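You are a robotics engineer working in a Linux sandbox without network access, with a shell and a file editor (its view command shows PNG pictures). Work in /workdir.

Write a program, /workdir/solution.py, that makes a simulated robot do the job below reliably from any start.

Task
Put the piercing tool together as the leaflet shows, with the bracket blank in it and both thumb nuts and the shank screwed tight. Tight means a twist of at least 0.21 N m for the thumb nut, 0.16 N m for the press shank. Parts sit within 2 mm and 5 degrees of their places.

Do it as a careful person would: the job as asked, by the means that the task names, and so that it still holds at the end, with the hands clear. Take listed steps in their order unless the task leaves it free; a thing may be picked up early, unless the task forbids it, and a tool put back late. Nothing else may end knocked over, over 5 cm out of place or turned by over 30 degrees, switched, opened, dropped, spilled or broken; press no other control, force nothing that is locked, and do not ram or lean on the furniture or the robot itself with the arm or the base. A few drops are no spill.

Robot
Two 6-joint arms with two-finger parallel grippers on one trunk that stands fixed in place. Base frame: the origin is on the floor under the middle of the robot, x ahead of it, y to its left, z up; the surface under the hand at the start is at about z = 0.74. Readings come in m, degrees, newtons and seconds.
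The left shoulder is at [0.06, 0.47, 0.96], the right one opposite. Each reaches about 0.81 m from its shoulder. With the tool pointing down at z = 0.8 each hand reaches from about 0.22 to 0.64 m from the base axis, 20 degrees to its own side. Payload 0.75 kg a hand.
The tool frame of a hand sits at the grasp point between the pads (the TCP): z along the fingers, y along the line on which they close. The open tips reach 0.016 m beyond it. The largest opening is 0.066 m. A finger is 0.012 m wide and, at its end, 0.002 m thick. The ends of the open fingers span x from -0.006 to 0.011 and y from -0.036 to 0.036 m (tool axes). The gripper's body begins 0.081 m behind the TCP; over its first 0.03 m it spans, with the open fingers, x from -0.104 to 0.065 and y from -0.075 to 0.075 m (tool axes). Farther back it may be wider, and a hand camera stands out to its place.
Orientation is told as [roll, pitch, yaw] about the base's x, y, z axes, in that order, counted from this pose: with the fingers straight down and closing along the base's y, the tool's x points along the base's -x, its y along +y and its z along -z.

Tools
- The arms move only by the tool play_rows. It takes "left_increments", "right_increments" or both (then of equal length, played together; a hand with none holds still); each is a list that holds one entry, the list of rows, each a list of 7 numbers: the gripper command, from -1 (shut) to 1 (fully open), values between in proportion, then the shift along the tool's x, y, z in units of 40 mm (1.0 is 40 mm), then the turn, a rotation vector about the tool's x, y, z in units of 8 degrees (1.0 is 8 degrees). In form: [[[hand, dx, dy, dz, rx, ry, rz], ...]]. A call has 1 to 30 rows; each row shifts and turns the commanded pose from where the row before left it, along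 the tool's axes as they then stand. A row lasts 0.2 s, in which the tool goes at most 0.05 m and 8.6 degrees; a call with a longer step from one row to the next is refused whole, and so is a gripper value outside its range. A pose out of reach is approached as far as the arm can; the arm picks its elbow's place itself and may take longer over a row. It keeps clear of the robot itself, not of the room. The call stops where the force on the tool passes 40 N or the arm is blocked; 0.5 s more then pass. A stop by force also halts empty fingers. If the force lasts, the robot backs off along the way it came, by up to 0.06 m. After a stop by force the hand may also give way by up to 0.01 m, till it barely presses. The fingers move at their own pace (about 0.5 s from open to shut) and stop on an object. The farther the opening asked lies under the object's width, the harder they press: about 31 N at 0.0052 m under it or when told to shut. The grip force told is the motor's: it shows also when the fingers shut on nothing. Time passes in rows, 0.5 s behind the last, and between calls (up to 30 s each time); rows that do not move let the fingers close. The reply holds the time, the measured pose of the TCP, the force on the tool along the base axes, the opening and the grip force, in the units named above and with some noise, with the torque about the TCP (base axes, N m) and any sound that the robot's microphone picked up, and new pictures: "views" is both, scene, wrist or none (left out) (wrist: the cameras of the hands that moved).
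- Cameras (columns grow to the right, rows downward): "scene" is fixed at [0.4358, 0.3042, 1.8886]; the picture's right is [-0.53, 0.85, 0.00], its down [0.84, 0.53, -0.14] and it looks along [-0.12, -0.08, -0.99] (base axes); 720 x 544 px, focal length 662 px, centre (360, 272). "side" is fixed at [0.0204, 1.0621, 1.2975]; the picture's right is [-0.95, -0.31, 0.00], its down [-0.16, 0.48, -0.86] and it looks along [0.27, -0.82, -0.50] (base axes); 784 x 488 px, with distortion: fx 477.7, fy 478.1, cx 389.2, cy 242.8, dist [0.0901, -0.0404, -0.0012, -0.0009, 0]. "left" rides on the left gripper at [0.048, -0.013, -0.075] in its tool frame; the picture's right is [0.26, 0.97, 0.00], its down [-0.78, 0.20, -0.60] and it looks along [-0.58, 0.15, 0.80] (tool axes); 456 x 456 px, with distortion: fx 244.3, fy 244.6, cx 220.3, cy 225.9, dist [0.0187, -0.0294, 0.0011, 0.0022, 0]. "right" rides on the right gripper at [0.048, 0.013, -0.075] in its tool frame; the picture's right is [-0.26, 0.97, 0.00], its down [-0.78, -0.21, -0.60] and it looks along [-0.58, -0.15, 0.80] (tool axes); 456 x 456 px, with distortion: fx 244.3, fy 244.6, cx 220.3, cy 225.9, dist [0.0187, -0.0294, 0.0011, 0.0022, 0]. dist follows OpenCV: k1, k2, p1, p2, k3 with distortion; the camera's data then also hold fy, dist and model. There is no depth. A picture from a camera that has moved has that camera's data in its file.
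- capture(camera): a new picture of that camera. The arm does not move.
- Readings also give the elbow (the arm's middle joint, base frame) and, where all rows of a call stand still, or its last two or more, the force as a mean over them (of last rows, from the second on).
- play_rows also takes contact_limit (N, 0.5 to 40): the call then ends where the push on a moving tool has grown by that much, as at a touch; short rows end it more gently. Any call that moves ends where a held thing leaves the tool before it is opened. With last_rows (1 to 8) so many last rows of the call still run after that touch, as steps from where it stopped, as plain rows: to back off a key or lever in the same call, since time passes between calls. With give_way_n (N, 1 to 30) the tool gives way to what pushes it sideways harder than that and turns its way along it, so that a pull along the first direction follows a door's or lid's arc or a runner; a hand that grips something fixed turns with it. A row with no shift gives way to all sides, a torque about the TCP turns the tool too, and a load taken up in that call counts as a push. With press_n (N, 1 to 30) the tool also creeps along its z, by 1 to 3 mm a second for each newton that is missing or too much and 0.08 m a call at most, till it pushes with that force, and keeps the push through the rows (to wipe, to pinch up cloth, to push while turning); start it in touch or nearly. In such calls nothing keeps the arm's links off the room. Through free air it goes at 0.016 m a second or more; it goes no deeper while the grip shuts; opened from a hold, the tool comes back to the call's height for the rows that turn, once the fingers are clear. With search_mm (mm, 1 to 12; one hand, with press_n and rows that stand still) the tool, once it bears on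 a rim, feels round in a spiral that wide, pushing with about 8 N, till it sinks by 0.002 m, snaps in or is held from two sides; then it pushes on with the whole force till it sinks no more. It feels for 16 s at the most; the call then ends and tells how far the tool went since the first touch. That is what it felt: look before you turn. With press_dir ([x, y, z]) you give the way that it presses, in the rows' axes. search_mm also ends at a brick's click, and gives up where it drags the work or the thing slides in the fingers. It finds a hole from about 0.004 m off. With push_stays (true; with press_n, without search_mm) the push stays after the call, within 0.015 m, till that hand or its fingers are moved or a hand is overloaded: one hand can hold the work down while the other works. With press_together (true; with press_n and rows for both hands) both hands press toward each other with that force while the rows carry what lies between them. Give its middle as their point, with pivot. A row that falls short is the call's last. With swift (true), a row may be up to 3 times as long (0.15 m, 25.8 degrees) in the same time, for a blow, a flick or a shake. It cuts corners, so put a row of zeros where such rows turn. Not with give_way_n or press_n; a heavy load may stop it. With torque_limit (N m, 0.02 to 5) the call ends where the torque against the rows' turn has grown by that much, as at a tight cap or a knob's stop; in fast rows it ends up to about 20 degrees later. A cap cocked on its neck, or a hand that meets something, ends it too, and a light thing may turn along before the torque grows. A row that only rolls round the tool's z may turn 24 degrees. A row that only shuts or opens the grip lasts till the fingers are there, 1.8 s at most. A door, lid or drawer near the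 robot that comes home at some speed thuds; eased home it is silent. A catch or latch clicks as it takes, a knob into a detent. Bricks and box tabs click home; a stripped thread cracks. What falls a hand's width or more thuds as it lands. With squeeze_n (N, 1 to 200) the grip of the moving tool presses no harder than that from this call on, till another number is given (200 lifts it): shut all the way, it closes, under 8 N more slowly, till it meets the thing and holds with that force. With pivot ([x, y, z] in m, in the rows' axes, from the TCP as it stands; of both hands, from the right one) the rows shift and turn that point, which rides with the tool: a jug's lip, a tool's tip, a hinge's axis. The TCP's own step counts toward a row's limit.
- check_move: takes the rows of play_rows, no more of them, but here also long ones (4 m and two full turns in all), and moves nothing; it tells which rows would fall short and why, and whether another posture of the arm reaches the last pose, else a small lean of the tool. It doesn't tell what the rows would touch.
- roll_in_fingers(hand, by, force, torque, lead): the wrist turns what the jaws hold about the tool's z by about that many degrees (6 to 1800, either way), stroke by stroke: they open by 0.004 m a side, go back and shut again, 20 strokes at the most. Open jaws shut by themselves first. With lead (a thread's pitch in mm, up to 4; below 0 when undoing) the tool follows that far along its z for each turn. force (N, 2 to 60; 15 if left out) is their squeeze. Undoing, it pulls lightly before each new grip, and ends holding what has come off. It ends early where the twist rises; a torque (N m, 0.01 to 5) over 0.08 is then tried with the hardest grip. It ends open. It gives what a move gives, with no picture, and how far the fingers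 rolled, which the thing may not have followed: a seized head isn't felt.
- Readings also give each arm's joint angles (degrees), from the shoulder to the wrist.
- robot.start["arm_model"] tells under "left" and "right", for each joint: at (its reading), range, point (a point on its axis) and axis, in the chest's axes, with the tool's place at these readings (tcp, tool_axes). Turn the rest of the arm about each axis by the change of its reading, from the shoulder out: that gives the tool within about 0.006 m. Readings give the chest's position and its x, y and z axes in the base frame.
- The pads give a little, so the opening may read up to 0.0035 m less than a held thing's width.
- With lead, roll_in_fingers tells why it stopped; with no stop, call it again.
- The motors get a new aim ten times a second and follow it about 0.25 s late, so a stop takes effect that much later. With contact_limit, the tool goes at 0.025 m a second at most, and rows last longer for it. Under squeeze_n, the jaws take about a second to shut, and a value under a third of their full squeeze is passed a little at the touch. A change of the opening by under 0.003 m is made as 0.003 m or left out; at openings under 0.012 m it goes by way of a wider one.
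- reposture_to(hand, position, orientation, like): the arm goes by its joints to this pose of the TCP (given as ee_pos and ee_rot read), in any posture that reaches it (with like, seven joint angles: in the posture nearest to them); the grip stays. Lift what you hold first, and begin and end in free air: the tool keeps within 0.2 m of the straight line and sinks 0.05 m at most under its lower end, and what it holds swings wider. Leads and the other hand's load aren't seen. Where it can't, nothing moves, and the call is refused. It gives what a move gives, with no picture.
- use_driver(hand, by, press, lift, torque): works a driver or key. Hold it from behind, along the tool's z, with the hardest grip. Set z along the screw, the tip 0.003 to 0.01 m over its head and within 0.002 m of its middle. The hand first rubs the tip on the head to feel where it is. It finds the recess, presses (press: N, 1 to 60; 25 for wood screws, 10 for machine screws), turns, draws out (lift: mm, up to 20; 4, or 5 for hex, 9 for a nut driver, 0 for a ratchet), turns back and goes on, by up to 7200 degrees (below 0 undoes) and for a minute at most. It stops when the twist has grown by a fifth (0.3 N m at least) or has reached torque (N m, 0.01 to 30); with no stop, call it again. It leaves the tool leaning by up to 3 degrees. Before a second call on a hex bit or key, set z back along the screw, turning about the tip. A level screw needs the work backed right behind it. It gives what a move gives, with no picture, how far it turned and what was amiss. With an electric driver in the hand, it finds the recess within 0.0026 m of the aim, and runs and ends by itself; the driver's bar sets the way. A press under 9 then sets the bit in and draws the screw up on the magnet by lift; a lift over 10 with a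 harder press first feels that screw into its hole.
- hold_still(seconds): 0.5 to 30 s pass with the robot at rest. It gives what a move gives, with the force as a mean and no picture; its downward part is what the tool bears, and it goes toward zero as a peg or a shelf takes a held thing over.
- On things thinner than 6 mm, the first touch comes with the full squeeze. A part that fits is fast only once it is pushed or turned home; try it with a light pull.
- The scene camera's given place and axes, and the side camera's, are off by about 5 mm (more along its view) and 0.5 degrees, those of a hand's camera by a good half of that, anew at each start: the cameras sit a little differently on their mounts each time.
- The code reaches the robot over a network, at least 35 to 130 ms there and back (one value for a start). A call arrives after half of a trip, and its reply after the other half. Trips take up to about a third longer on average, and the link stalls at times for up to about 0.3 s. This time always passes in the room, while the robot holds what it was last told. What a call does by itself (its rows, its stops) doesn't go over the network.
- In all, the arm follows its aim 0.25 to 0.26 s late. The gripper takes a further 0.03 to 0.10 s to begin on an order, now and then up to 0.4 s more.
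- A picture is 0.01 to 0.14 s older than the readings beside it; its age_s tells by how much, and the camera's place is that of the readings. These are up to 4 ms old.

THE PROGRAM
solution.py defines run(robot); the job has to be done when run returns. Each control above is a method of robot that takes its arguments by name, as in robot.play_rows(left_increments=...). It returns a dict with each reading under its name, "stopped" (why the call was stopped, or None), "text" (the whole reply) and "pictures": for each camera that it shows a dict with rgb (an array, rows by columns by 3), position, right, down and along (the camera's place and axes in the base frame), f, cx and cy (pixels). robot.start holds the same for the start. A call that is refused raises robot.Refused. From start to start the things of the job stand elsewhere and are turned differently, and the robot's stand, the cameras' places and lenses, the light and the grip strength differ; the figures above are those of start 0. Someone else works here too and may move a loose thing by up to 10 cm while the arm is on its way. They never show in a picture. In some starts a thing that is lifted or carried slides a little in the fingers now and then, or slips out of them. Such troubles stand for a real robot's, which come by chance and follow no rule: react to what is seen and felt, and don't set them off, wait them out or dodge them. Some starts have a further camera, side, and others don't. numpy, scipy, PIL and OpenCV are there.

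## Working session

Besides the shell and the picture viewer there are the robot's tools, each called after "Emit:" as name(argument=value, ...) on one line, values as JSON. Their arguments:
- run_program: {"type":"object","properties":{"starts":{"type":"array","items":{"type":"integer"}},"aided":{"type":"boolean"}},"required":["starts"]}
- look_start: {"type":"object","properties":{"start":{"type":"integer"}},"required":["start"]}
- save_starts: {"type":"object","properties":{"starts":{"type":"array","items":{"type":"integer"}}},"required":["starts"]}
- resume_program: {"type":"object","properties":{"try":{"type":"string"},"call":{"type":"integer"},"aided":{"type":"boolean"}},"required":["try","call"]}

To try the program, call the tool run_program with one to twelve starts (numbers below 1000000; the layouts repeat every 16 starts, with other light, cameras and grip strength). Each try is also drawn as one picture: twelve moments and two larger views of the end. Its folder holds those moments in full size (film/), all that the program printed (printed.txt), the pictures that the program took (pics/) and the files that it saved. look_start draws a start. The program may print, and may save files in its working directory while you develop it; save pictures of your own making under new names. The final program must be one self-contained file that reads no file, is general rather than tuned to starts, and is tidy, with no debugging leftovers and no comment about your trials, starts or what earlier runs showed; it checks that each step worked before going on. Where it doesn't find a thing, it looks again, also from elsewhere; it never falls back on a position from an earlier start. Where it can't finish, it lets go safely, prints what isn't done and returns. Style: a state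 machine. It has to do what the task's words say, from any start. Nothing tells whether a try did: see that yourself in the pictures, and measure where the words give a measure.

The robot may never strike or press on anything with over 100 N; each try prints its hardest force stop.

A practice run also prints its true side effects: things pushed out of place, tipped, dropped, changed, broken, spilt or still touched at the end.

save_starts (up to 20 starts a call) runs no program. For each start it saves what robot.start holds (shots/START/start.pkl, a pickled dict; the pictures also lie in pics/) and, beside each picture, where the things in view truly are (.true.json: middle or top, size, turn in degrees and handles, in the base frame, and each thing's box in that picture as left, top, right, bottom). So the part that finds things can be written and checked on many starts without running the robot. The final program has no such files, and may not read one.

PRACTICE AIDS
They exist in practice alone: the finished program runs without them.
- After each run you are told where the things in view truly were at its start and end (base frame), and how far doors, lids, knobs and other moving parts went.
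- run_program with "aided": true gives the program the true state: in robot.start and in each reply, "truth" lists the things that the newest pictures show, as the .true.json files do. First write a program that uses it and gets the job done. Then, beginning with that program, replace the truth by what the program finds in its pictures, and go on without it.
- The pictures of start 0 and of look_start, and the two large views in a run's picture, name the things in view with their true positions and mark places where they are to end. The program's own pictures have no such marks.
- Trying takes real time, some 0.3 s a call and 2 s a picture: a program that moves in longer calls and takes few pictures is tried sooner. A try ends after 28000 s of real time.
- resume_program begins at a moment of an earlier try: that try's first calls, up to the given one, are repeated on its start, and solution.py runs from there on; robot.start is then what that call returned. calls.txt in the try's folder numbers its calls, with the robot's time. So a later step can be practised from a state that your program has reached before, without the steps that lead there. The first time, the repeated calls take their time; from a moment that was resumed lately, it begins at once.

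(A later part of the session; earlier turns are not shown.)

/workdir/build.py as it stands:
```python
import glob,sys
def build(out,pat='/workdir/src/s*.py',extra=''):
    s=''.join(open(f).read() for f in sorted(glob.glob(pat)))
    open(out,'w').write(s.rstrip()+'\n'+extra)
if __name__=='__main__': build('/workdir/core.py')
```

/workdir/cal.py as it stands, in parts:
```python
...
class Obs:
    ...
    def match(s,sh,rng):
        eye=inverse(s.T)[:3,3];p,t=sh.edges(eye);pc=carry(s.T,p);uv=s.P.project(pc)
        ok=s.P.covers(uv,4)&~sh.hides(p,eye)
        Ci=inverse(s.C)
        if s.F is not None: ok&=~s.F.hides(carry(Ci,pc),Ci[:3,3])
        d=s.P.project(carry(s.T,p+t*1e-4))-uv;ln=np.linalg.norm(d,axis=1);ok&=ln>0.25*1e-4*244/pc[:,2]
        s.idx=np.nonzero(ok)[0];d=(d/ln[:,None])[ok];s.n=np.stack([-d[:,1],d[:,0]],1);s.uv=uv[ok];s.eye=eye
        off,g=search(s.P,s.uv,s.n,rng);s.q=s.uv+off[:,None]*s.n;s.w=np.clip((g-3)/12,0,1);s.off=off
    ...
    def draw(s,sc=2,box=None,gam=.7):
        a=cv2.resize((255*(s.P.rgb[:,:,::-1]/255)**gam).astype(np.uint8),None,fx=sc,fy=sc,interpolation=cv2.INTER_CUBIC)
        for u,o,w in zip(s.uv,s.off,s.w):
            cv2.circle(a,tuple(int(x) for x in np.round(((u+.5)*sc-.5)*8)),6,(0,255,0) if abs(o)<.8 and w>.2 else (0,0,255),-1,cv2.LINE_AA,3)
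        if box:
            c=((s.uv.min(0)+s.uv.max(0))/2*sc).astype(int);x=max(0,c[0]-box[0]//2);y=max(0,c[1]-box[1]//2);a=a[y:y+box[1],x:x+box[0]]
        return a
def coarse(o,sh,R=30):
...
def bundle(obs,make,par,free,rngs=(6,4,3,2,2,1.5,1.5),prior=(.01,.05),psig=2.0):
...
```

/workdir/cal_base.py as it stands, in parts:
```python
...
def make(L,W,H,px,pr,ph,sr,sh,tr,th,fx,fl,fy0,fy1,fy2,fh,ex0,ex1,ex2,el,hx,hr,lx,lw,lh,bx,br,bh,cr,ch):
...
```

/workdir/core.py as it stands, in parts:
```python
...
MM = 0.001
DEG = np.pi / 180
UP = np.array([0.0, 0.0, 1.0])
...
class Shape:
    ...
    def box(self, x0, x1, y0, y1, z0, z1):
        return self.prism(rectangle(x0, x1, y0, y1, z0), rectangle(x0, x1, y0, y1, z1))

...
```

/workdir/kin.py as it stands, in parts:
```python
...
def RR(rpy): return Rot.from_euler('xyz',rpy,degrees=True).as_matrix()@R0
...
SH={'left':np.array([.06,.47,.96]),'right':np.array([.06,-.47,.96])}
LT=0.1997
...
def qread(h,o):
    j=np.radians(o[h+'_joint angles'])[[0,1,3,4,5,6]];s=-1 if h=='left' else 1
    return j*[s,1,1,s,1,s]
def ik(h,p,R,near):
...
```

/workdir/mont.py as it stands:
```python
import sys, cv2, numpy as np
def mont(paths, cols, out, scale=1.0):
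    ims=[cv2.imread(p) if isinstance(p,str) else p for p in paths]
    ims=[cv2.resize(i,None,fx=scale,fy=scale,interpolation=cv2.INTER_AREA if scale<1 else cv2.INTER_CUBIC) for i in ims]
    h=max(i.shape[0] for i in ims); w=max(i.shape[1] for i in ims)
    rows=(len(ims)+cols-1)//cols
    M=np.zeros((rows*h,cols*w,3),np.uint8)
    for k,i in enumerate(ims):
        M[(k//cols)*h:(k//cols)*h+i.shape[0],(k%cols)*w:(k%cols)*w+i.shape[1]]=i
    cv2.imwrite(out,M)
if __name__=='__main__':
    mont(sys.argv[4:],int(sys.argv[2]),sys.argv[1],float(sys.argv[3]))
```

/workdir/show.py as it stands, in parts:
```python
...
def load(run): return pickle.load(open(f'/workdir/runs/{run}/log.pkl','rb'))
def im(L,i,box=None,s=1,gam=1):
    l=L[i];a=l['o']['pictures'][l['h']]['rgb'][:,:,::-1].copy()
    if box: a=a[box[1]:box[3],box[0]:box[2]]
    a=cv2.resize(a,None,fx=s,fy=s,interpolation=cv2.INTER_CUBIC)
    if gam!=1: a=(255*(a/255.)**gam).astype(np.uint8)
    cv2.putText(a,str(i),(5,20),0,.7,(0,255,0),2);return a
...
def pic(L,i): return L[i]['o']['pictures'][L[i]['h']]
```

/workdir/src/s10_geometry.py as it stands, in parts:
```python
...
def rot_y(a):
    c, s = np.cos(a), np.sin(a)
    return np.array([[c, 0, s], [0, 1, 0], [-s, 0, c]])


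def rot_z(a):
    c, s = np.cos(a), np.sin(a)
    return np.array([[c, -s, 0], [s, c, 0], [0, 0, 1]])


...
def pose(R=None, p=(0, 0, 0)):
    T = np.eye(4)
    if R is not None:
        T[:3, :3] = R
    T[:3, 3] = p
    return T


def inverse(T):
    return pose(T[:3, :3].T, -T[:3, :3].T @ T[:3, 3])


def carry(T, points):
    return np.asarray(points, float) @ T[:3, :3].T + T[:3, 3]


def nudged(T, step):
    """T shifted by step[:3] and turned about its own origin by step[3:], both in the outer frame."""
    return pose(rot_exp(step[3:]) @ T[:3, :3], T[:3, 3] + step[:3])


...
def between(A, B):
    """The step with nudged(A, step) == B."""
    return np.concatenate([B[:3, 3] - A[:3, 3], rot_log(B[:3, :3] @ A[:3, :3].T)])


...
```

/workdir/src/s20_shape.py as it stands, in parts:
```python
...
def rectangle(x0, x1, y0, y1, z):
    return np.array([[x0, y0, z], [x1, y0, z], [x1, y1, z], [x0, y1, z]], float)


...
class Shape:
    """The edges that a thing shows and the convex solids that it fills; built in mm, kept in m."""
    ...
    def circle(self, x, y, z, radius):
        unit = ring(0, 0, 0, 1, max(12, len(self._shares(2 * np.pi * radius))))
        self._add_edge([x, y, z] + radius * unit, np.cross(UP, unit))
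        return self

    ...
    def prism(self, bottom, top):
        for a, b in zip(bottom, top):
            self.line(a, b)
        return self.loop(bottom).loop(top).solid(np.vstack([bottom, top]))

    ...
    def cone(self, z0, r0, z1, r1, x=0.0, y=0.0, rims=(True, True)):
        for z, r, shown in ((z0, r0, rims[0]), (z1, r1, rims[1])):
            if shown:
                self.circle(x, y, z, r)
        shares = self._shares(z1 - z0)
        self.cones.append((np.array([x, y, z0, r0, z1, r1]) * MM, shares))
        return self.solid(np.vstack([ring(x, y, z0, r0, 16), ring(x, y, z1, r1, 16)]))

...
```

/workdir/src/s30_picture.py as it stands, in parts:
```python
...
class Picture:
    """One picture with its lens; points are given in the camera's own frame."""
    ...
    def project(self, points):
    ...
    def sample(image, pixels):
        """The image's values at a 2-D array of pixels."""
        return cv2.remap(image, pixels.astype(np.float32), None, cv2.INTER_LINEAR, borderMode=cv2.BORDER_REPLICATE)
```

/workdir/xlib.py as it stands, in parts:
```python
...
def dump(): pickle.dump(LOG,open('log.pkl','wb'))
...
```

View /workdir/v/a.png

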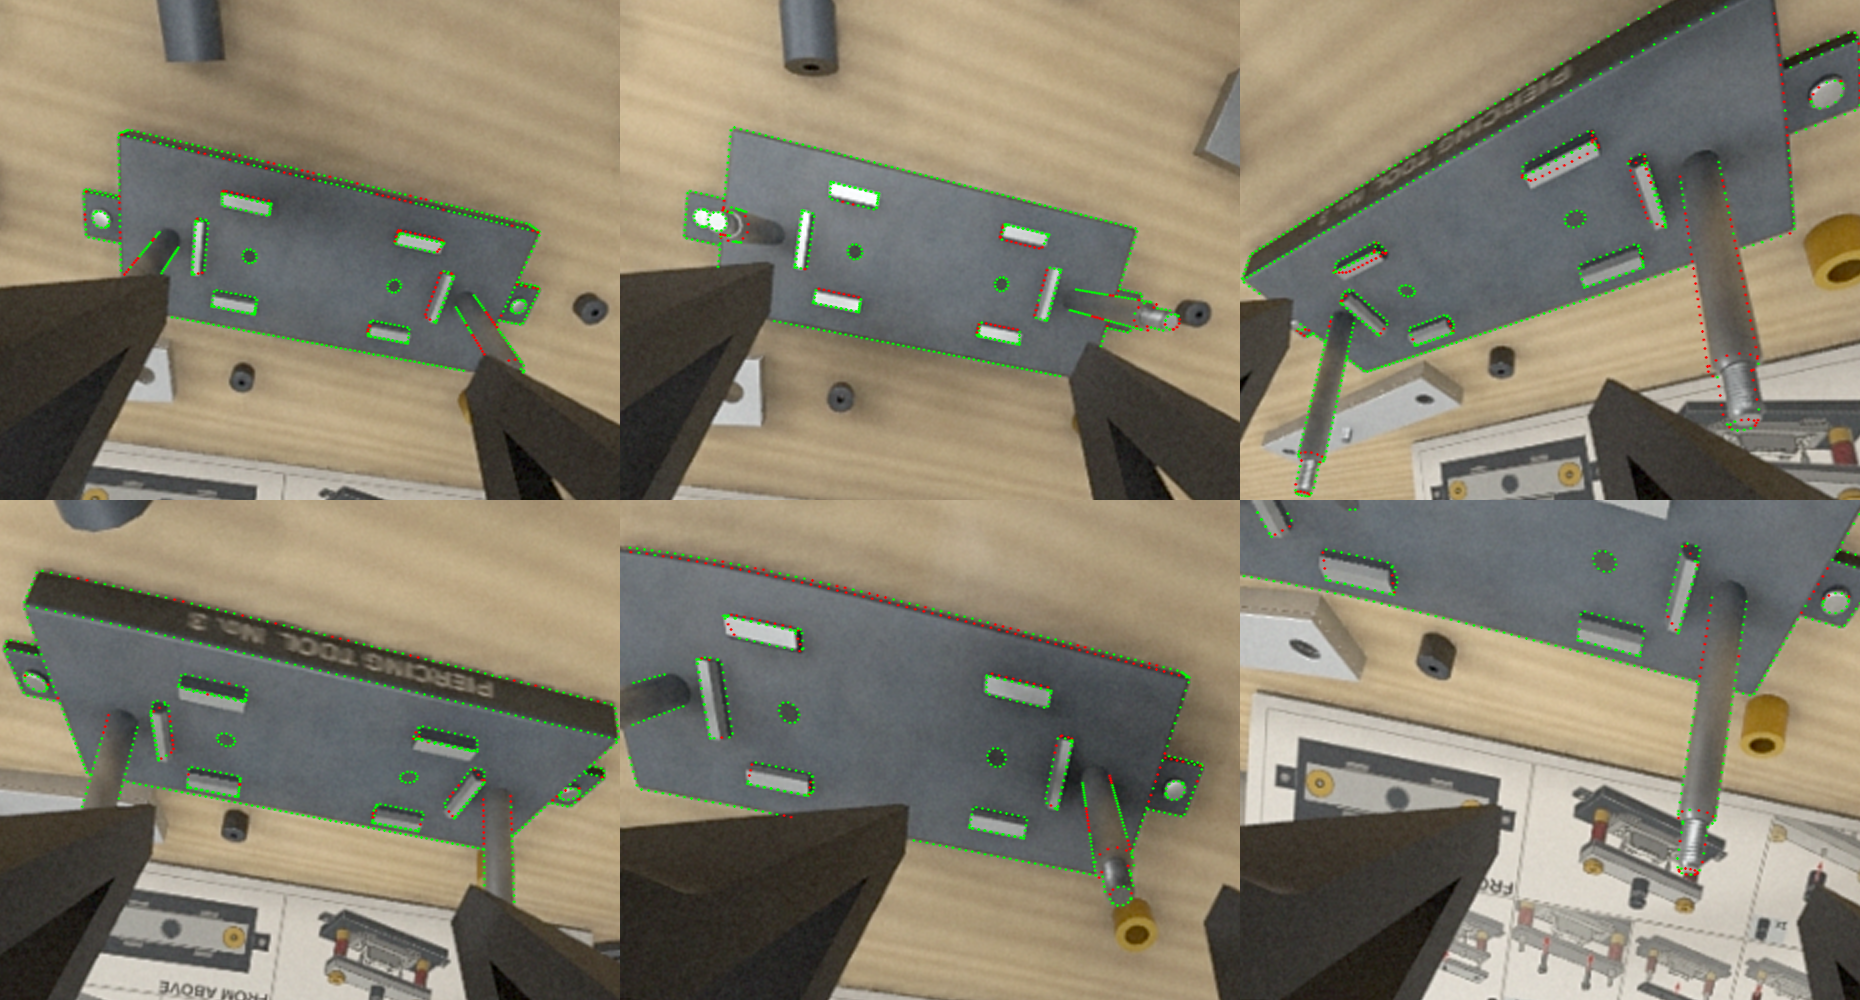

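```bash
cd /workdir; sed -i 's|d=(d/ln\[:,None\])\[ok\]|d=(d/(ln[:,None]+1e-12))[ok]|' cal.py; cat > cal_parts.py <<'E'
from cal import *
import pickle
L=load('003_start0');L2=None
def pp(L_,W,H,px,pr,hx,hr):
    s=Shape(3);s.box(-L_,L_,-W,W,0,H)
    for g in (1,-1): s.circle(g*px,0,H,pr).circle(g*hx,0,H,hr)
    return s
def tp(L_,W,H,px,pr,sr,sh):
    s=Shape(3);s.box(-L_,L_,-W,W,0,H).cone(H,sr,sh,sr)
    for g in (1,-1): s.circle(g*px,0,H,pr)
    return s
def die(L_,W,H,hx,hr,bl,bl2,bw,bh,bh2,f0,f1,fy0,fy2,fh):
    s=Shape(2);s.box(-L_,L_,-W,W,0,H).box(-bl,bl,-bw,bw,H,bh2).prism(rectangle(-bl,bl,-bw,bw,bh2),rectangle(-bl2,bl2,-bw,bw,bh))
    for g in (1,-1):
        s.circle(g*hx,0,H,hr)
        for k in (1,-1): s.prism(rectangle(g*f0,g*f1,k*fy0,k*bw,bh),rectangle(g*f0,g*f1,k*fy2,k*bw,fh))
    return s
def block(L_,W,H,hx,hr):
    s=Shape(2);s.box(-L_,L_,-W,W,0,H)
    for g in (1,-1): s.circle(g*hx,0,H,hr)
    return s
def nut(R,H,r,h0,r0): return Shape(2).cone(h0,R,H,R).circle(0,0,H,r).cone(0,r0,h0,r0)
def run(nm,make,par,ids,To,fixed,show,box=(600,460),R=25,prior=(.01,.05)):
    obs=[Obs(L[i],To) for i in ids];sh=make(**par)
    for o in obs: coarse(o,sh,R)
    par=bundle(obs,make,par,[],rngs=(4,3),prior=prior)
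    print(nm);par=bundle(obs,make,par,[k for k in par if k not in fixed],rngs=(4,4,3,3,2,2,2,1.5,1.5),prior=prior)
    pickle.dump((par,[(o.h,o.l['o'],o.T,o.info) for o in obs]),open(nm+'.pkl','wb'))
    return [obs[i].draw(2.5,box) for i in show]
if __name__=='__main__':
    I=[]
    I+=run('pp',pp,dict(L_=100,W=20,H=10,px=84,pr=6.7,hx=41,hr=4.5),[45,46,47,49],pose(rot_z(135*DEG),[.507,.517,.74]),['L_'],[0,2])
    I+=run('die',die,dict(L_=64,W=22,H=14,hx=41.2,hr=8.5,bl=31,bl2=29.5,bw=9.5,bh=32.5,bh2=30,f0=17,f1=28,fy0=6,fy2=8,fh=37.5),range(23,33),pose(rot_z(-97*DEG),[.278,.358,.74]),['L_'],[0,3,4,7])
    I+=run('tp',tp,dict(L_=100,W=20,H=15,px=84,pr=6.7,sr=4,sh=25.5),[152,153,5,6,9,12,137],pose(rot_z(98*DEG),[.487,-.025,.74]),['L_'],[0,2])
    I+=run('block',block,dict(L_=45,W=20,H=28,hx=24,hr=4.5),[135,136,137,138,133,134],pose(rot_z(90*DEG),[.388,-.082,.74]),['L_'],[0])
    mont(I,3,'v/a.png')
E
time python3 cal_parts.py; python3 -c "
from show import *
L=load('003_start0')
mont([im(L,10,(335,150,395,230),6,.7),im(L,21,(220,130,280,210),6,.7),im(L,10,(250,60,340,130),6,.7),im(L,21,(190,10,280,90),6,.7)],4,'v/b.png')"
```

```text
 rms 0.31
pp
W=20.02(0.03) H=9.09(0.13) px=84.08(0.08) pr=6.51(0.05) hx=41.24(0.07) hr=4.43(0.05) rms 0.17
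 rms 0.55
die
W=21.63(0.01) H=4.08(0.29) hx=41.28(0.03) hr=8.72(0.02) bl=29.42(0.05) bl2=29.19(0.05) bw=8.98(0.02) bh=26.88(0.32) bh2=26.58(0.33) f0=16.81(0.04) f1=27.76(0.05) fy0=6.33(0.03) fy2=7.84(0.02) fh=32.03(0.34) rms 0.22
 rms 0.29
tp
W=20.05(0.05) H=14.01(0.13) px=84.11(0.09) pr=6.27(0.06) sr=3.82(0.07) sh=23.83(0.24) rms 0.15
 rms 0.26
block
W=19.94(0.04) H=27.88(0.20) hx=24.09(0.05) hr=4.25(0.03) rms 0.16
real	0m20.275s
user	0m21.020s
sys	0m1.463s
```

View /workdir/v/a.png

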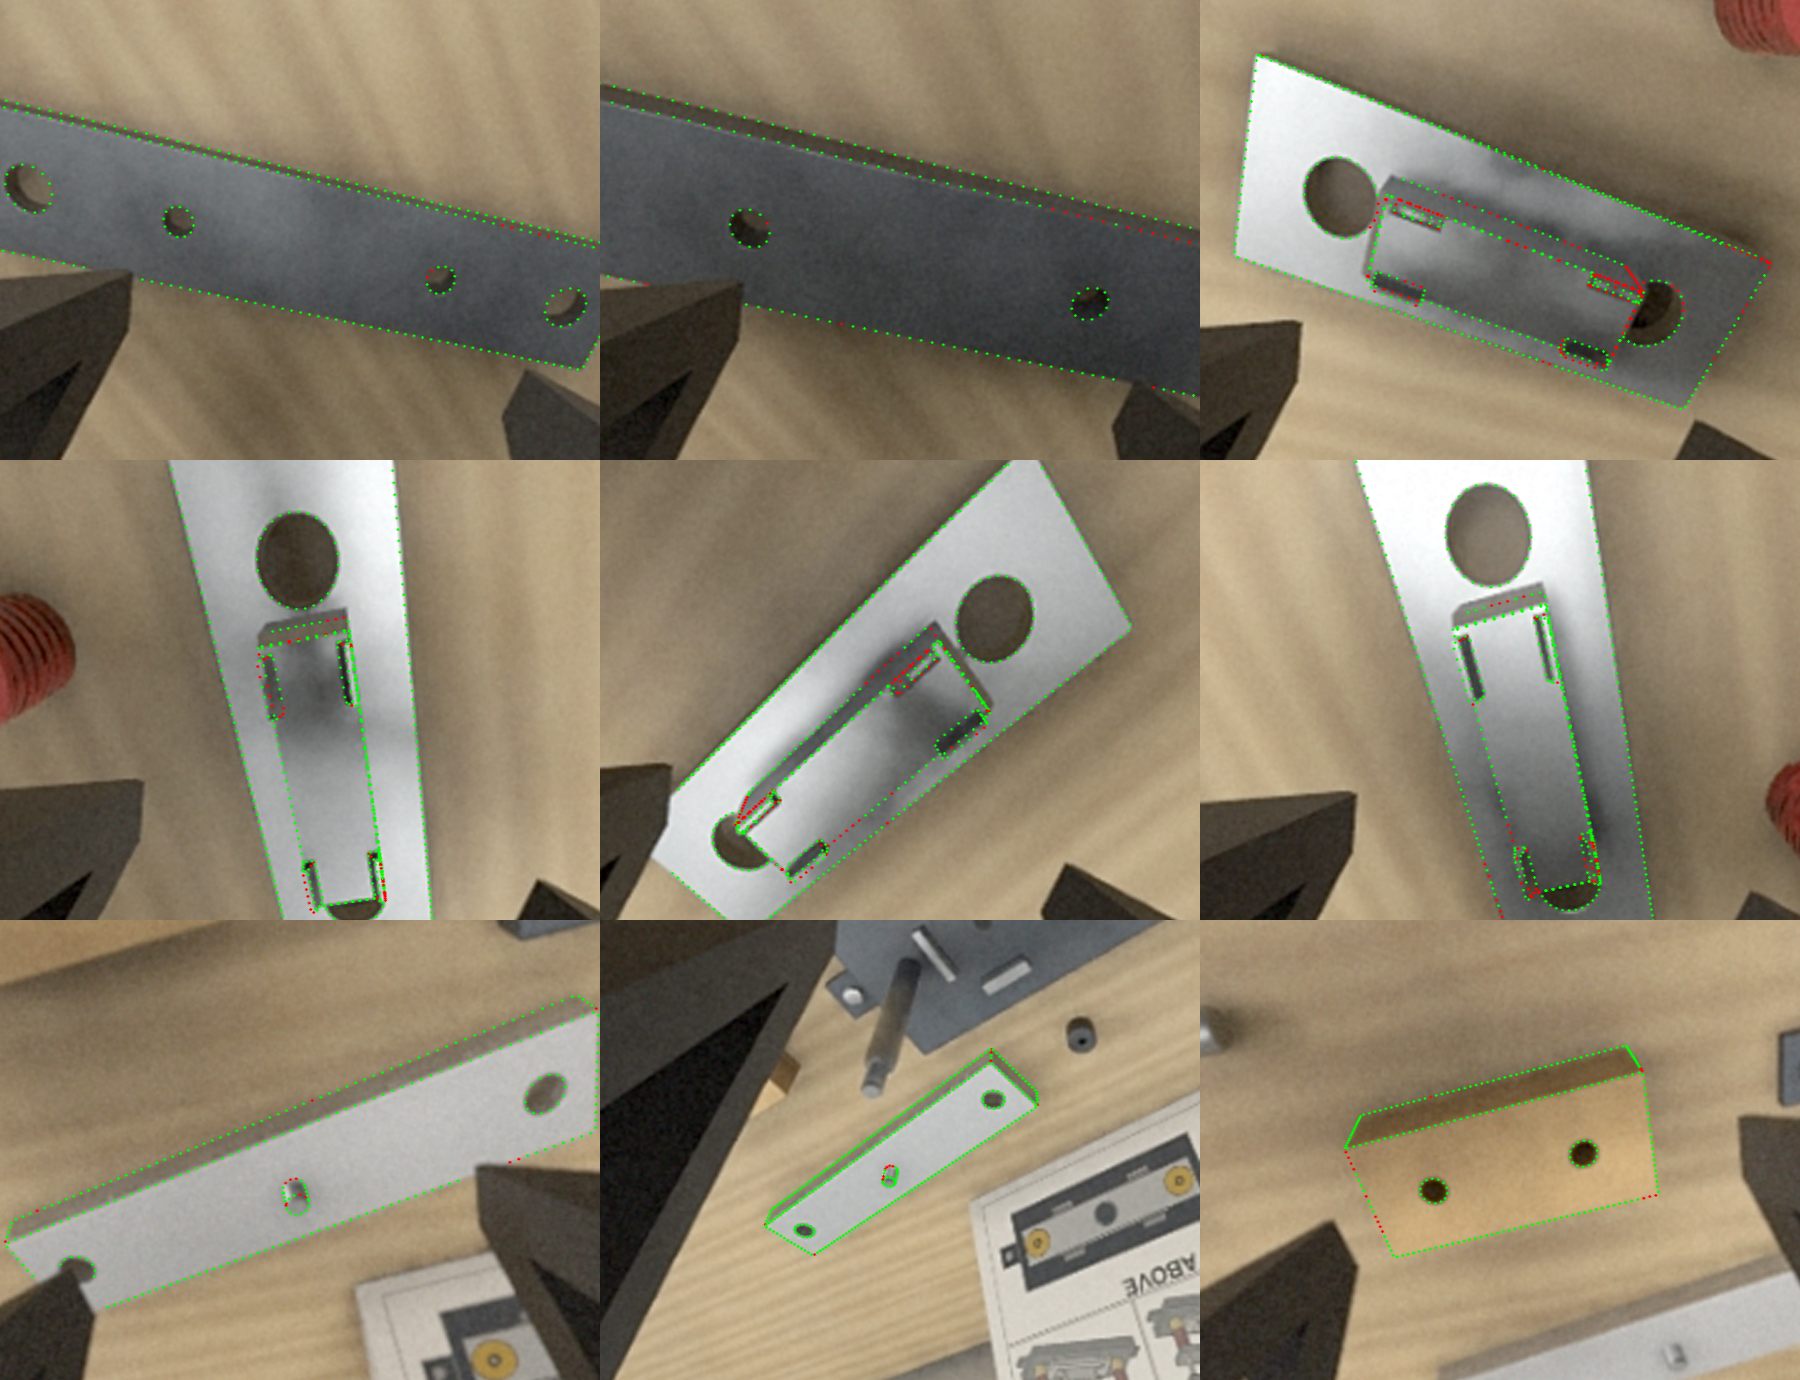

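View /workdir/v/b.png

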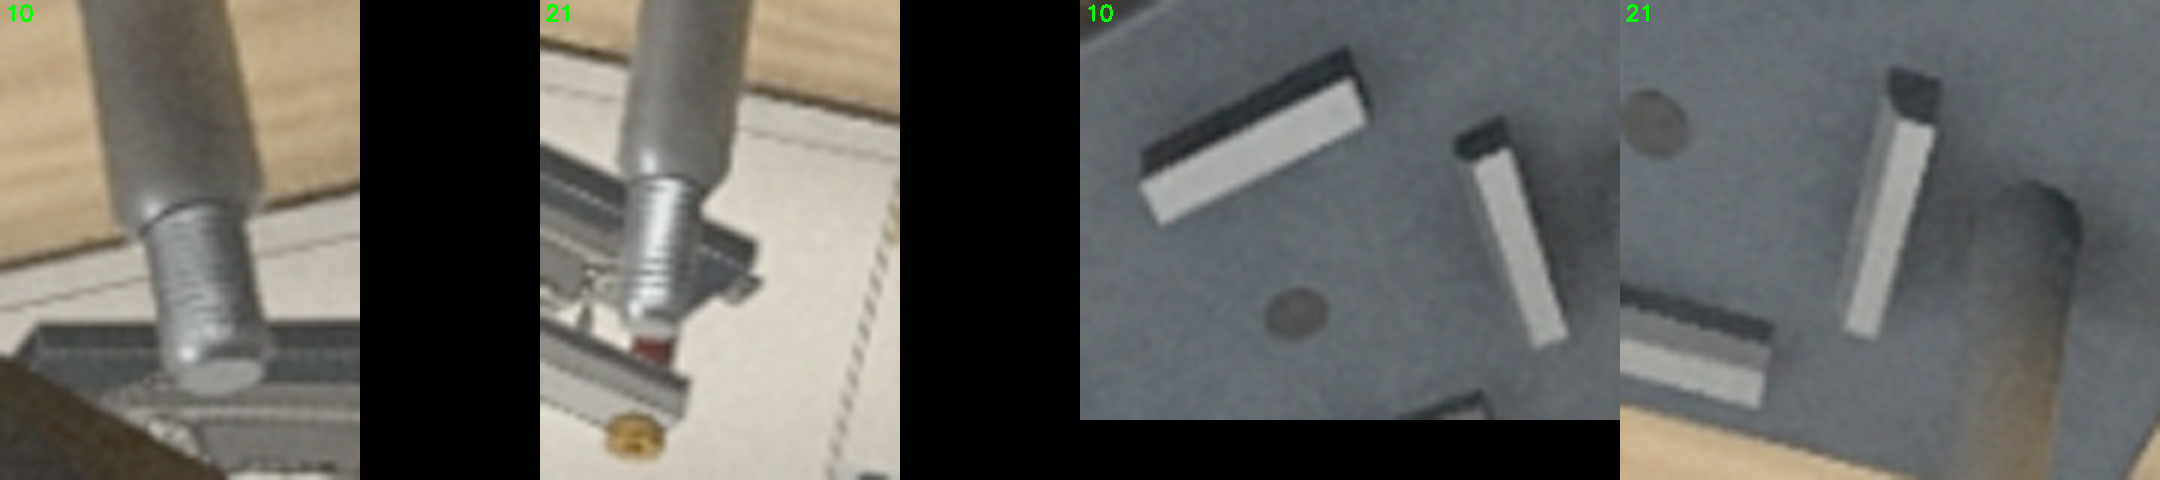

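```bash
cd /workdir; cat > cal_base.py <<'E'
from cal import *
import pickle
def make(L,W,H,px,pr,ph,sr,sh,tr,th,fx,fl,fy0,fy1,fy2,fh,fv,ex0,ex1,ex2,el,hx,hr,lx,lw,lh,bx,br,bh,ch,z0):
    s=Shape(3);s.box(-L,L,-W,W,z0,H)
    for g in (1,-1):
        s.cone(H,pr,ph,pr,g*px,rims=(False,False)).cone(ph,pr,ch,sr,g*px,rims=(False,True)).cone(ch,sr,sh,sr,g*px,rims=(False,False)).cone(sh,sr,th,tr,g*px,rims=(False,True))
        s.circle(g*hx,0,H,hr)
        s.box(g*L,g*lx,-lw,lw,z0,lh).cone(lh,br,bh,br,g*bx,rims=(False,True))
        sec=lambda a,b,c:[(a,H),(a,H+fv),(c,H+fh),(b,H+fh),(b,H)]
        s.prism(*[np.array([(g*a,e,z) for a,z in sec(ex0,ex1,ex2)]) for e in(-el,el)])
        for k in (1,-1):
            s.prism(*[np.array([(g*fx+e,k*a,z) for a,z in sec(fy0,fy1,fy2)]) for e in(-fl,fl)])
    return s
par=dict(L=109.5,W=44.6,H=18,px=84,pr=6,ph=97,sr=4,sh=113.5,tr=3,th=115,fx=46,fl=12,fy0=22.7,fy1=30,fy2=25.5,fh=6,fv=3,ex0=64.6,ex1=70,ex2=67,el=14,hx=41.2,hr=4,lx=131,lw=12,lh=6,bx=121.7,br=4.3,bh=9,ch=100,z0=.5)
if __name__=='__main__':
    L=load('003_start0');To=pose(rot_z(-89*DEG),[.38,.14,.74])
    obs=[Obs(L[i],To) for i in list(range(2,14))+[15,16,17,18,19,21,132,133,134,147,148,149]]
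    sh=make(**par)
    for o in obs: coarse(o,sh)
    par=bundle(obs,make,par,[],rngs=(5,4,3))
    par=bundle(obs,make,par,[k for k in par if k not in('px','H')],rngs=(3,3,2,2,2,1.5,1.5,1.5))
    pickle.dump((par,[(o.h,o.l['o'],o.T,o.info) for o in obs]),open('base.pkl','wb'))
E
python3 cal_base.py; python3 - <<'E'
import sys; sys.path.insert(0,'/workdir')
from cal_parts import *
def die(L_,W,H,hx,hr,bl,bl2,bw,bh,bh2,f0,f1,fy0,fy2,fh,fv):
    s=Shape(2);s.box(-L_,L_,-W,W,0,H)
    s.prism(*[np.array([(-bl,y,H),(-bl,y,bh2),(-bl2,y,bh),(bl2,y,bh),(bl,y,bh2),(bl,y,H)]) for y in (-bw,bw)])
    for g in (1,-1):
        s.circle(g*hx,0,H,hr)
        for k in (1,-1): s.prism(rectangle(g*f0,g*f1,k*fy0,k*bw,bh),rectangle(g*f0,g*f1,k*fy2,k*bw,fh))
    return s
run('die',die,dict(L_=64,W=22,H=10,hx=41.2,hr=8.5,bl=31.5,bl2=29.2,bw=9,bh=32.5,bh2=28,f0=17,f1=28,fy0=6.3,fy2=8,fh=37.5,fv=1),list(range(23,33)),pose(rot_z(-97*DEG),[.278,.358,.74]),['hx','H','fv'],[])
run('tp',tp,dict(L_=100,W=20,H=15,px=84,pr=6.7,sr=4,sh=25.5),[152,153,5,6,9,12,137],pose(rot_z(98*DEG),[.487,-.025,.74]),['px','H'],[])
run('pp',pp,dict(L_=100,W=20,H=10,px=84,pr=6.7,hx=41,hr=4.5),[45,46,47,49],pose(rot_z(135*DEG),[.507,.517,.74]),['px','H'],[0,2])
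E
cat > kfit.py <<'E'
from cal import *
import pickle
from scipy.optimize import least_squares
from kin import SH,LT,qread,ik,RR
def chain(h,q):
    A=rot_z(q[0]);U=A@rot_y(q[1]);B=U@rot_y(q[2]);C=B@rot_z(q[3]);D=C@rot_y(q[4]);R=D@rot_z(q[5])
    s=SH[h];e=s+U@[.06,0,.3];w=e+B[:,2]*.3
    return pose(R,w+R[:,2]*LT),np.array([s,s,e,w,w,w]),np.array([UP,A[:,1],A[:,1],B[:,2],C[:,1],R[:,2]])
def grav(h,q):
    T,P,A=chain(h,q)
    ms=[(.79,P[1]+.75*(P[2]-P[1]),2),(.32,P[2]+.35*(P[3]-P[2]),3),(.41,P[2]+.84*(P[3]-P[2]),4),(.12,P[3]+T[:3,2]*.047,5),(.6,P[3]+T[:3,2]*.095-T[:3,0]*.015,6)]
    return np.array([sum(A[j]@np.cross(c-P[j],[0,0,-9.81*m]) for m,c,n in ms if j<n) for j in range(6)])
D=[];names=['base','die','pp','tp','block']
for k,n in enumerate(names):
    for h,o,T,info in pickle.load(open(n+'.pkl','rb'))[1]:
        P=Picture(o['pictures'][h]);M=pose(RR(o[h+'_ee_rot']),o[h+'_ee_pos'])
        D.append(dict(k=k,h=h,T=T,info=info,cam=P.told_pose,tool=M,qr=qread(h,o),t=o['t']))
for h in SH:
    Cs=[inverse(d['tool'])@d['cam'] for d in D if d['h']==h];C=pose(Rotation.from_matrix([c[:3,:3] for c in Cs]).mean().as_matrix(),np.mean([c[:3,3] for c in Cs],0))
    print(h,np.round(C,5).tolist())
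    for d in D:
        if d['h']==h:
            d['C']=C;M=d['cam']@inverse(C);d['q']=ik(h,M[:3,3],M[:3,:3],d['qr']);d['g']=grav(h,d['q'])
P0=np.array([[.38,.14,-89*DEG],[.278,.358,-97*DEG],[.507,.517,135*DEG],[.487,-.025,98*DEG],[.388,-.082,90*DEG]])
def errs(x,d):
    a=x[15:39] if d['h']=='left' else x[39:63];p=P0[d['k']]+x[3*d['k']:3*d['k']+3]
    cam=chain(d['h'],d['q']+a[:6]+a[6:12]*d['g']+a[18:24]*np.tanh(d['g']/.02))[0]@nudged(d['C'],a[12:18])
    return cam,pose(rot_z(p[2]),[p[0],p[1],.74])
def fit(sg):
    def f(x):
        r=[]
        for d in D:
            cam,O=errs(x,d);e=between(d['T'],inverse(cam)@O)
            S=np.linalg.inv(d['info']+np.eye(6))*1.0+np.diag([.0005]*3+[.002]*3)**2
            r+=list(np.linalg.solve(np.linalg.cholesky(S),e))
        return np.r_[r,x/sg]
    s=least_squares(f,np.zeros(63),loss='soft_l1');x=s.x;print('cost',s.cost)
    print('parts',x[:15].reshape(5,3)*[1e3,1e3,1/DEG])
    for h,a in (('left',x[15:39]),('right',x[39:63])): print(h,'off',a[:6]/DEG,'comp',a[6:12]/DEG,'cam',a[12:15]*1e3,a[15:18]/DEG,'lash',a[18:]/DEG)
    return x
for comp,lash in ((1e-6,1e-6),(.01,1e-6),(.01,.01)):
    x=fit(np.r_[[.02,.02,.1],[.0004,.0004,.006]*3,[.02,.02,.1],([.04]*6+[comp]*6+[.003]*3+[.005]*3+[lash]*6)*2])
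for d in D:
    if d['k']>1 and d['h']=='left': continue
    cam,O=errs(x,d);tc=O@inverse(d['T']);Ci=inverse(d['C']);e=between(cam@Ci,tc@Ci);e0=between(d['cam']@Ci,tc@Ci)
    print(names[d['k']],d['h'],d['t'],'raw',e0[:3]*1e3,e0[3:]/DEG,'res',e[:3]*1e3,e[3:]/DEG)
E
python3 kfit.py
```

```text
 rms 0.48
L=109.36(0.04) W=44.54(0.02) pr=5.87(0.01) ph=97.47(0.28) sr=3.93(0.03) sh=113.22(0.35) tr=2.94(0.03) th=115.16(0.10) fx=45.97(0.02) fl=12.06(0.02) fy0=23.41(0.03) fy1=30.08(0.02) fy2=24.23(0.02) fh=6.49(0.04) fv=3.01(0.06) ex0=64.88(0.04) ex1=70.03(0.03) ex2=66.17(0.03) el=14.05(0.03) hx=41.23(0.04) hr=3.79(0.03) lx=131.66(0.07) lw=11.84(0.03) lh=6.09(0.07) bx=121.95(0.06) br=4.30(0.03) bh=8.87(0.09) ch=100.74(0.13) z0=0.95(0.06) rms 0.23
 rms 0.49
die
L_=63.81(0.05) W=21.59(0.02) hr=8.68(0.02) bl=31.23(0.03) bl2=29.31(0.04) bw=8.99(0.01) bh=31.85(0.15) bh2=28.14(0.20) f0=16.86(0.03) f1=27.93(0.04) fy0=6.39(0.02) fy2=7.87(0.02) fh=36.97(0.18) rms 0.19
 rms 0.29
tp
L_=99.98(0.11) W=19.82(0.04) pr=6.20(0.06) sr=3.85(0.07) sh=24.89(0.21) rms 0.16
 rms 0.31
pp
L_=99.98(0.09) W=19.86(0.03) pr=6.52(0.05) hx=41.18(0.08) hr=4.45(0.05) rms 0.19
left [[0.25671, -0.77558, -0.5767, 0.04856], [0.96649, 0.20636, 0.1527, -0.01286], [0.00057, -0.59657, 0.80256, -0.07495], [0.0, 0.0, 0.0, 1.0]]
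right [[-0.25523, -0.77606, -0.5767, 0.04819], [0.96688, -0.20447, -0.15276, 0.01294], [0.00064, -0.59659, 0.80255, -0.07459], [0.0, 0.0, 0.0, 1.0]]
cost 312.6376396589077
parts [[ 4.66 15.3  -0.66]
 [-0.38  0.11  0.01]
 [-2.41  2.3  -0.11]
 [ 0.04  0.82 -0.04]
 [-0.96 13.55  0.18]]
left off [0.25 0.09 0.02 0.21 0.33 2.07] comp [-0. -0. -0.  0.  0.  0.] cam [ 0.21 -1.06 -1.09] [-0.09 -0.02  0.03] lash [-0.  0.  0. -0.  0.  0.]
right off [ 0.19  0.25 -0.36  1.31 -1.43 -1.22] comp [-0.  0. -0.  0. -0.  0.] cam [ 0.13 -0.67 -1.16] [-0.11 -0.14 -0.01] lash [ 0.  0. -0. -0. -0.  0.]
cost 294.6000227441971
parts [[ 5.01 14.29 -0.65]
 [-0.11 -0.23  0.01]
 [-1.19  2.15 -0.09]
 [ 0.24  0.16 -0.04]
 [-0.86 12.44  0.16]]
left off [ 0.19  0.79 -0.25  0.22  0.42  1.98] comp [ 0.   -0.08 -0.   -0.19 -0.26  0.  ] cam [ 0.2  -0.95 -1.61] [-0.06  0.    0.03] lash [-0.  0. -0. -0.  0.  0.]
right off [ 0.14 -1.14  1.29  1.2  -1.23 -1.21] comp [ 0.    0.14 -0.46  0.15  0.1   0.  ] cam [ 0.24 -0.74  0.69] [-0.21 -0.08 -0.01] lash [ 0. -0.  0. -0. -0.  0.]
cost 292.9454024742977
parts [[ 4.99 14.26 -0.65]
 [-0.11 -0.25  0.01]
 [-1.16  2.15 -0.09]
 [ 0.23  0.13 -0.04]
 [-1.08 12.54  0.13]]
left off [ 0.18  0.75 -0.22  0.22  0.42  1.98] comp [-0.   -0.08 -0.01 -0.09 -0.46  0.  ] cam [ 0.22 -0.95 -1.59] [-0.06  0.    0.03] lash [ 0.    0.04 -0.01 -0.01  0.03  0.06]
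right off [ 0.14 -1.1   1.47  1.25 -1.28 -1.17] comp [ 0.    0.14 -0.53  0.28  0.14  0.  ] cam [ 0.66 -0.92  0.38] [-0.23  0.05 -0.01] lash [-0.   -0.06  0.08 -0.2  -0.11  0.16]
base left 5.3 raw [ 0.78 -0.12  0.45] [ 0.76  0.12 -1.86] res [-0.52 -0.82 -0.3 ] [ 0.22 -0.03  0.03]
base left 6.5 raw [ 1.94 -0.34  0.44] [-0.03  0.19 -1.74] res [ 0.46 -1.41 -1.2 ] [0.25 0.02 0.09]
base left 8.2 raw [-0.52 -0.55  0.03] [ 1.3  -0.34 -1.66] res [-1.7  -0.97 -0.38] [ 0.18 -0.41  0.09]
base left 10.2 raw [0.45 0.58 0.78] [ 0.6   0.11 -1.83] res [-0.23 -0.48  0.09] [ 0.06 -0.02  0.05]
base left 12.3 raw [0.4  1.34 0.11] [ 0.42  0.16 -1.83] res [-0.04 -0.46 -0.6 ] [-0.05 -0.    0.05]
base left 14.5 raw [ 1.05  2.22 -0.03] [ 0.38  0.23 -1.65] res [ 0.17 -0.18 -0.82] [-0.01  0.07  0.21]
base left 16.6 raw [ 0.49  1.58 -0.07] [ 0.35  0.08 -1.97] res [ 0.07 -0.26 -0.81] [-0.11 -0.08 -0.09]
base left 17.8 raw [ 0.    5.64 -1.03] [-0.65 -0.52 -2.13] res [ 0.12  3.63 -0.91] [-0.97 -0.17 -0.22]
base left 19.9 raw [-1.05  2.79 -1.22] [ 0.83 -1.02 -1.96] res [-1.05  1.87 -0.44] [-0.39 -0.47 -0.29]
base left 21.9 raw [1.61 0.5  0.52] [ 1.91 -0.29 -1.39] res [0.49 0.41 0.13] [ 0.18 -0.07 -0.04]
base left 24.4 raw [2.43 0.14 0.07] [ 0.76  0.04 -1.91] res [ 0.35 -0.63 -0.82] [ 0.24 -0.13 -0.04]
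base left 26.4 raw [ 2.58  0.25 -0.36] [ 0.86  0.26 -1.87] res [ 0.14 -1.24 -1.35] [ 0.42  0.07 -0.01]
base left 30.5 raw [0.56 0.22 1.71] [ 0.58  0.31 -1.87] res [-0.34 -0.6   1.2 ] [0.02 0.05 0.04]
base left 31.6 raw [0.83 0.22 1.39] [ 0.52  0.35 -1.9 ] res [ 0.   -0.62  0.88] [-0.03  0.09  0.03]
base left 32.8 raw [0.97 1.05 0.48] [ 0.67  0.21 -1.9 ] res [-0.23  0.22 -0.38] [ 0.14  0.05 -0.  ]
base left 34.1 raw [1.16 0.66 1.52] [ 0.7   0.13 -1.87] res [ 0.02 -0.18  0.65] [ 0.17 -0.01  0.06]
base left 35.1 raw [1.31 0.64 1.21] [ 0.65  0.05 -1.92] res [ 0.22 -0.21  0.34] [ 0.13 -0.1   0.02]
base left 38.8 raw [-0.3   0.06  0.37] [ 2.06 -0.46 -0.97] res [-1.25 -0.16  0.04] [ 0.02 -0.18  0.1 ]
base right 192.4 raw [-3.31 29.78  6.43] [-0.49 -1.32  1.1 ] res [-0.46 23.46  6.96] [-2.47 -1.62 -0.55]
base right 194.0 raw [ -5.46   3.7  -11.47] [0.85 0.63 2.19] res [ -2.96  -2.36 -10.79] [-1.12  0.22  0.57]
base right 195.9 raw [-4.33  5.76  1.42] [ 2.35 -0.49  1.32] res [-2.78 -1.41 -1.31] [ 0.26 -0.77  0.17]
base right 230.1 raw [-2.16 13.5   0.13] [ 2.34  1.68 -3.41] res [ 0.68  6.66 -0.46] [ 0.22  1.44 -4.42]
base right 232.5 raw [-6.68 11.84  4.59] [ 0.75  0.3  -0.04] res [-4.5   5.11  4.01] [-1.23 -0.26 -1.06]
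base right 236.4 raw [-5.51  5.71 -1.75] [ 2.06 -0.76  1.15] res [-2.09 -1.17 -2.19] [ 0.21 -0.98  0.08]
die left 42.7 raw [ 0.72  0.67 -0.09] [ 0.25  1.09 -2.05] res [ 0.93  0.06 -0.28] [-0.27  0.56 -0.05]
die left 44.0 raw [-0.09  0.31  0.51] [-0.15  0.32 -1.95] res [-0.36 -0.3  -0.21] [ 0.18 -0.22 -0.03]
die left 46.4 raw [-0.02  0.91 -0.05] [ 0.8   1.   -1.82] res [ 0.88 -0.29 -0.26] [0.36 0.49 0.17]
die left 48.9 raw [-0.91  1.54 -0.11] [ 0.84  0.16 -2.08] res [-0.25 -0.53 -0.31] [ 0.45 -0.34 -0.11]
die left 51.3 raw [-0.2   0.89 -0.11] [ 0.77  0.92 -2.08] res [ 0.71 -0.32 -0.34] [ 0.33  0.41 -0.1 ]
die left 55.6 raw [ 0.56  0.99 -0.44] [ 0.24  0.64 -2.07] res [ 0.    0.15 -0.62] [-0.23  0.02 -0.06]
die left 58.0 raw [-0.4   1.92 -0.38] [ 0.19 -0.27 -2.18] res [-1.2   0.2  -0.55] [-0.24 -0.91 -0.18]
die left 60.5 raw [ 0.68  1.34 -0.16] [ 0.18  0.68 -1.95] res [ 0.15  0.52 -0.35] [-0.3   0.05  0.05]
die left 61.3 raw [ 0.35  1.01 -0.05] [ 0.28  0.6  -1.99] res [-0.06  0.17 -0.2 ] [-0.19 -0.04  0.02]
die left 64.7 raw [-0.49  1.   -0.27] [ 0.69  1.32 -1.86] res [ 0.26  0.16 -0.45] [0.25 0.8  0.14]
tp right 242.4 raw [-0.56  4.46  1.51] [2.43 0.35 1.66] res [ 0.38 -2.87  0.87] [0.46 0.47 0.4 ]
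tp right 244.3 raw [0.31 4.86 2.58] [ 2.38 -0.07  1.26] res [-0.16 -2.12  0.95] [0.45 0.22 0.25]
tp right 204.7 raw [ 1.44 -0.42  3.42] [3.78 1.03 2.06] res [ 2.96 -7.64  2.26] [1.82 1.29 1.18]
block right 198.4 raw [-0.29  7.46 -0.08] [ 1.89 -0.36  0.75] res [ 0.64  0.47 -1.42] [-0.24 -0.2  -0.17]
block right 200.8 raw [-0.88  6.92  0.21] [ 2.27 -0.17  0.78] res [-0.21 -0.35 -1.12] [ 0.14 -0.38 -0.03]
block right 204.7 raw [-0.37  4.93  0.3 ] [ 3.13 -0.21  1.15] res [ 1.16 -2.29 -0.86] [1.17 0.06 0.24]
block right 207.0 raw [-2.52  6.74  0.45] [1.88 0.48 0.99] res [-0.27  0.34 -0.42] [ 0.04  0.25 -0.1 ]
block right 194.0 raw [-0.89  5.88 -9.01] [0.8  1.88 1.86] res [ 1.61 -0.19 -8.32] [-1.18  1.47  0.26]
block right 195.9 raw [-1.51  7.92  1.68] [2.27 0.11 1.09] res [ 0.04  0.74 -1.04] [ 0.17 -0.16 -0.04]
```

```bash
cd /workdir; python3 - <<'E'
from cal import *
L=load('003_start0')
C=np.array([[0.25671, -0.77558, -0.5767, 0.04856], [0.96649, 0.20636, 0.1527, -0.01286], [0.00057, -0.59657, 0.80256, -0.07495], [0.0, 0.0, 0.0, 1.0]])
def planeview(i,y,flip):
    P=Picture(pic(L,i));s=7
    X,Z=np.meshgrid(np.arange(-45*s,50*s)/s,np.arange(-80*s,25*s)/s)
    uv=P.project(carry(inverse(C),np.stack([X,0*X+y,Z],-1)*MM))
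    a=(255*(P.sample(P.rgb,uv)[:,:,::-1]/255)**.45).astype(np.uint8).copy()
    for x in range(-40,50,10):
        for z in range(-70,25,10): cv2.circle(a,((x+45)*s,(z+80)*s),2,(0,0,255) if x==0 or z==0 else (0,255,0),-1)
    return a
mont([planeview(49,33,0),planeview(49,-33,0),planeview(52,11.5,0)],3,'v/a.png',.9)
E
```

```text
(no output)
```

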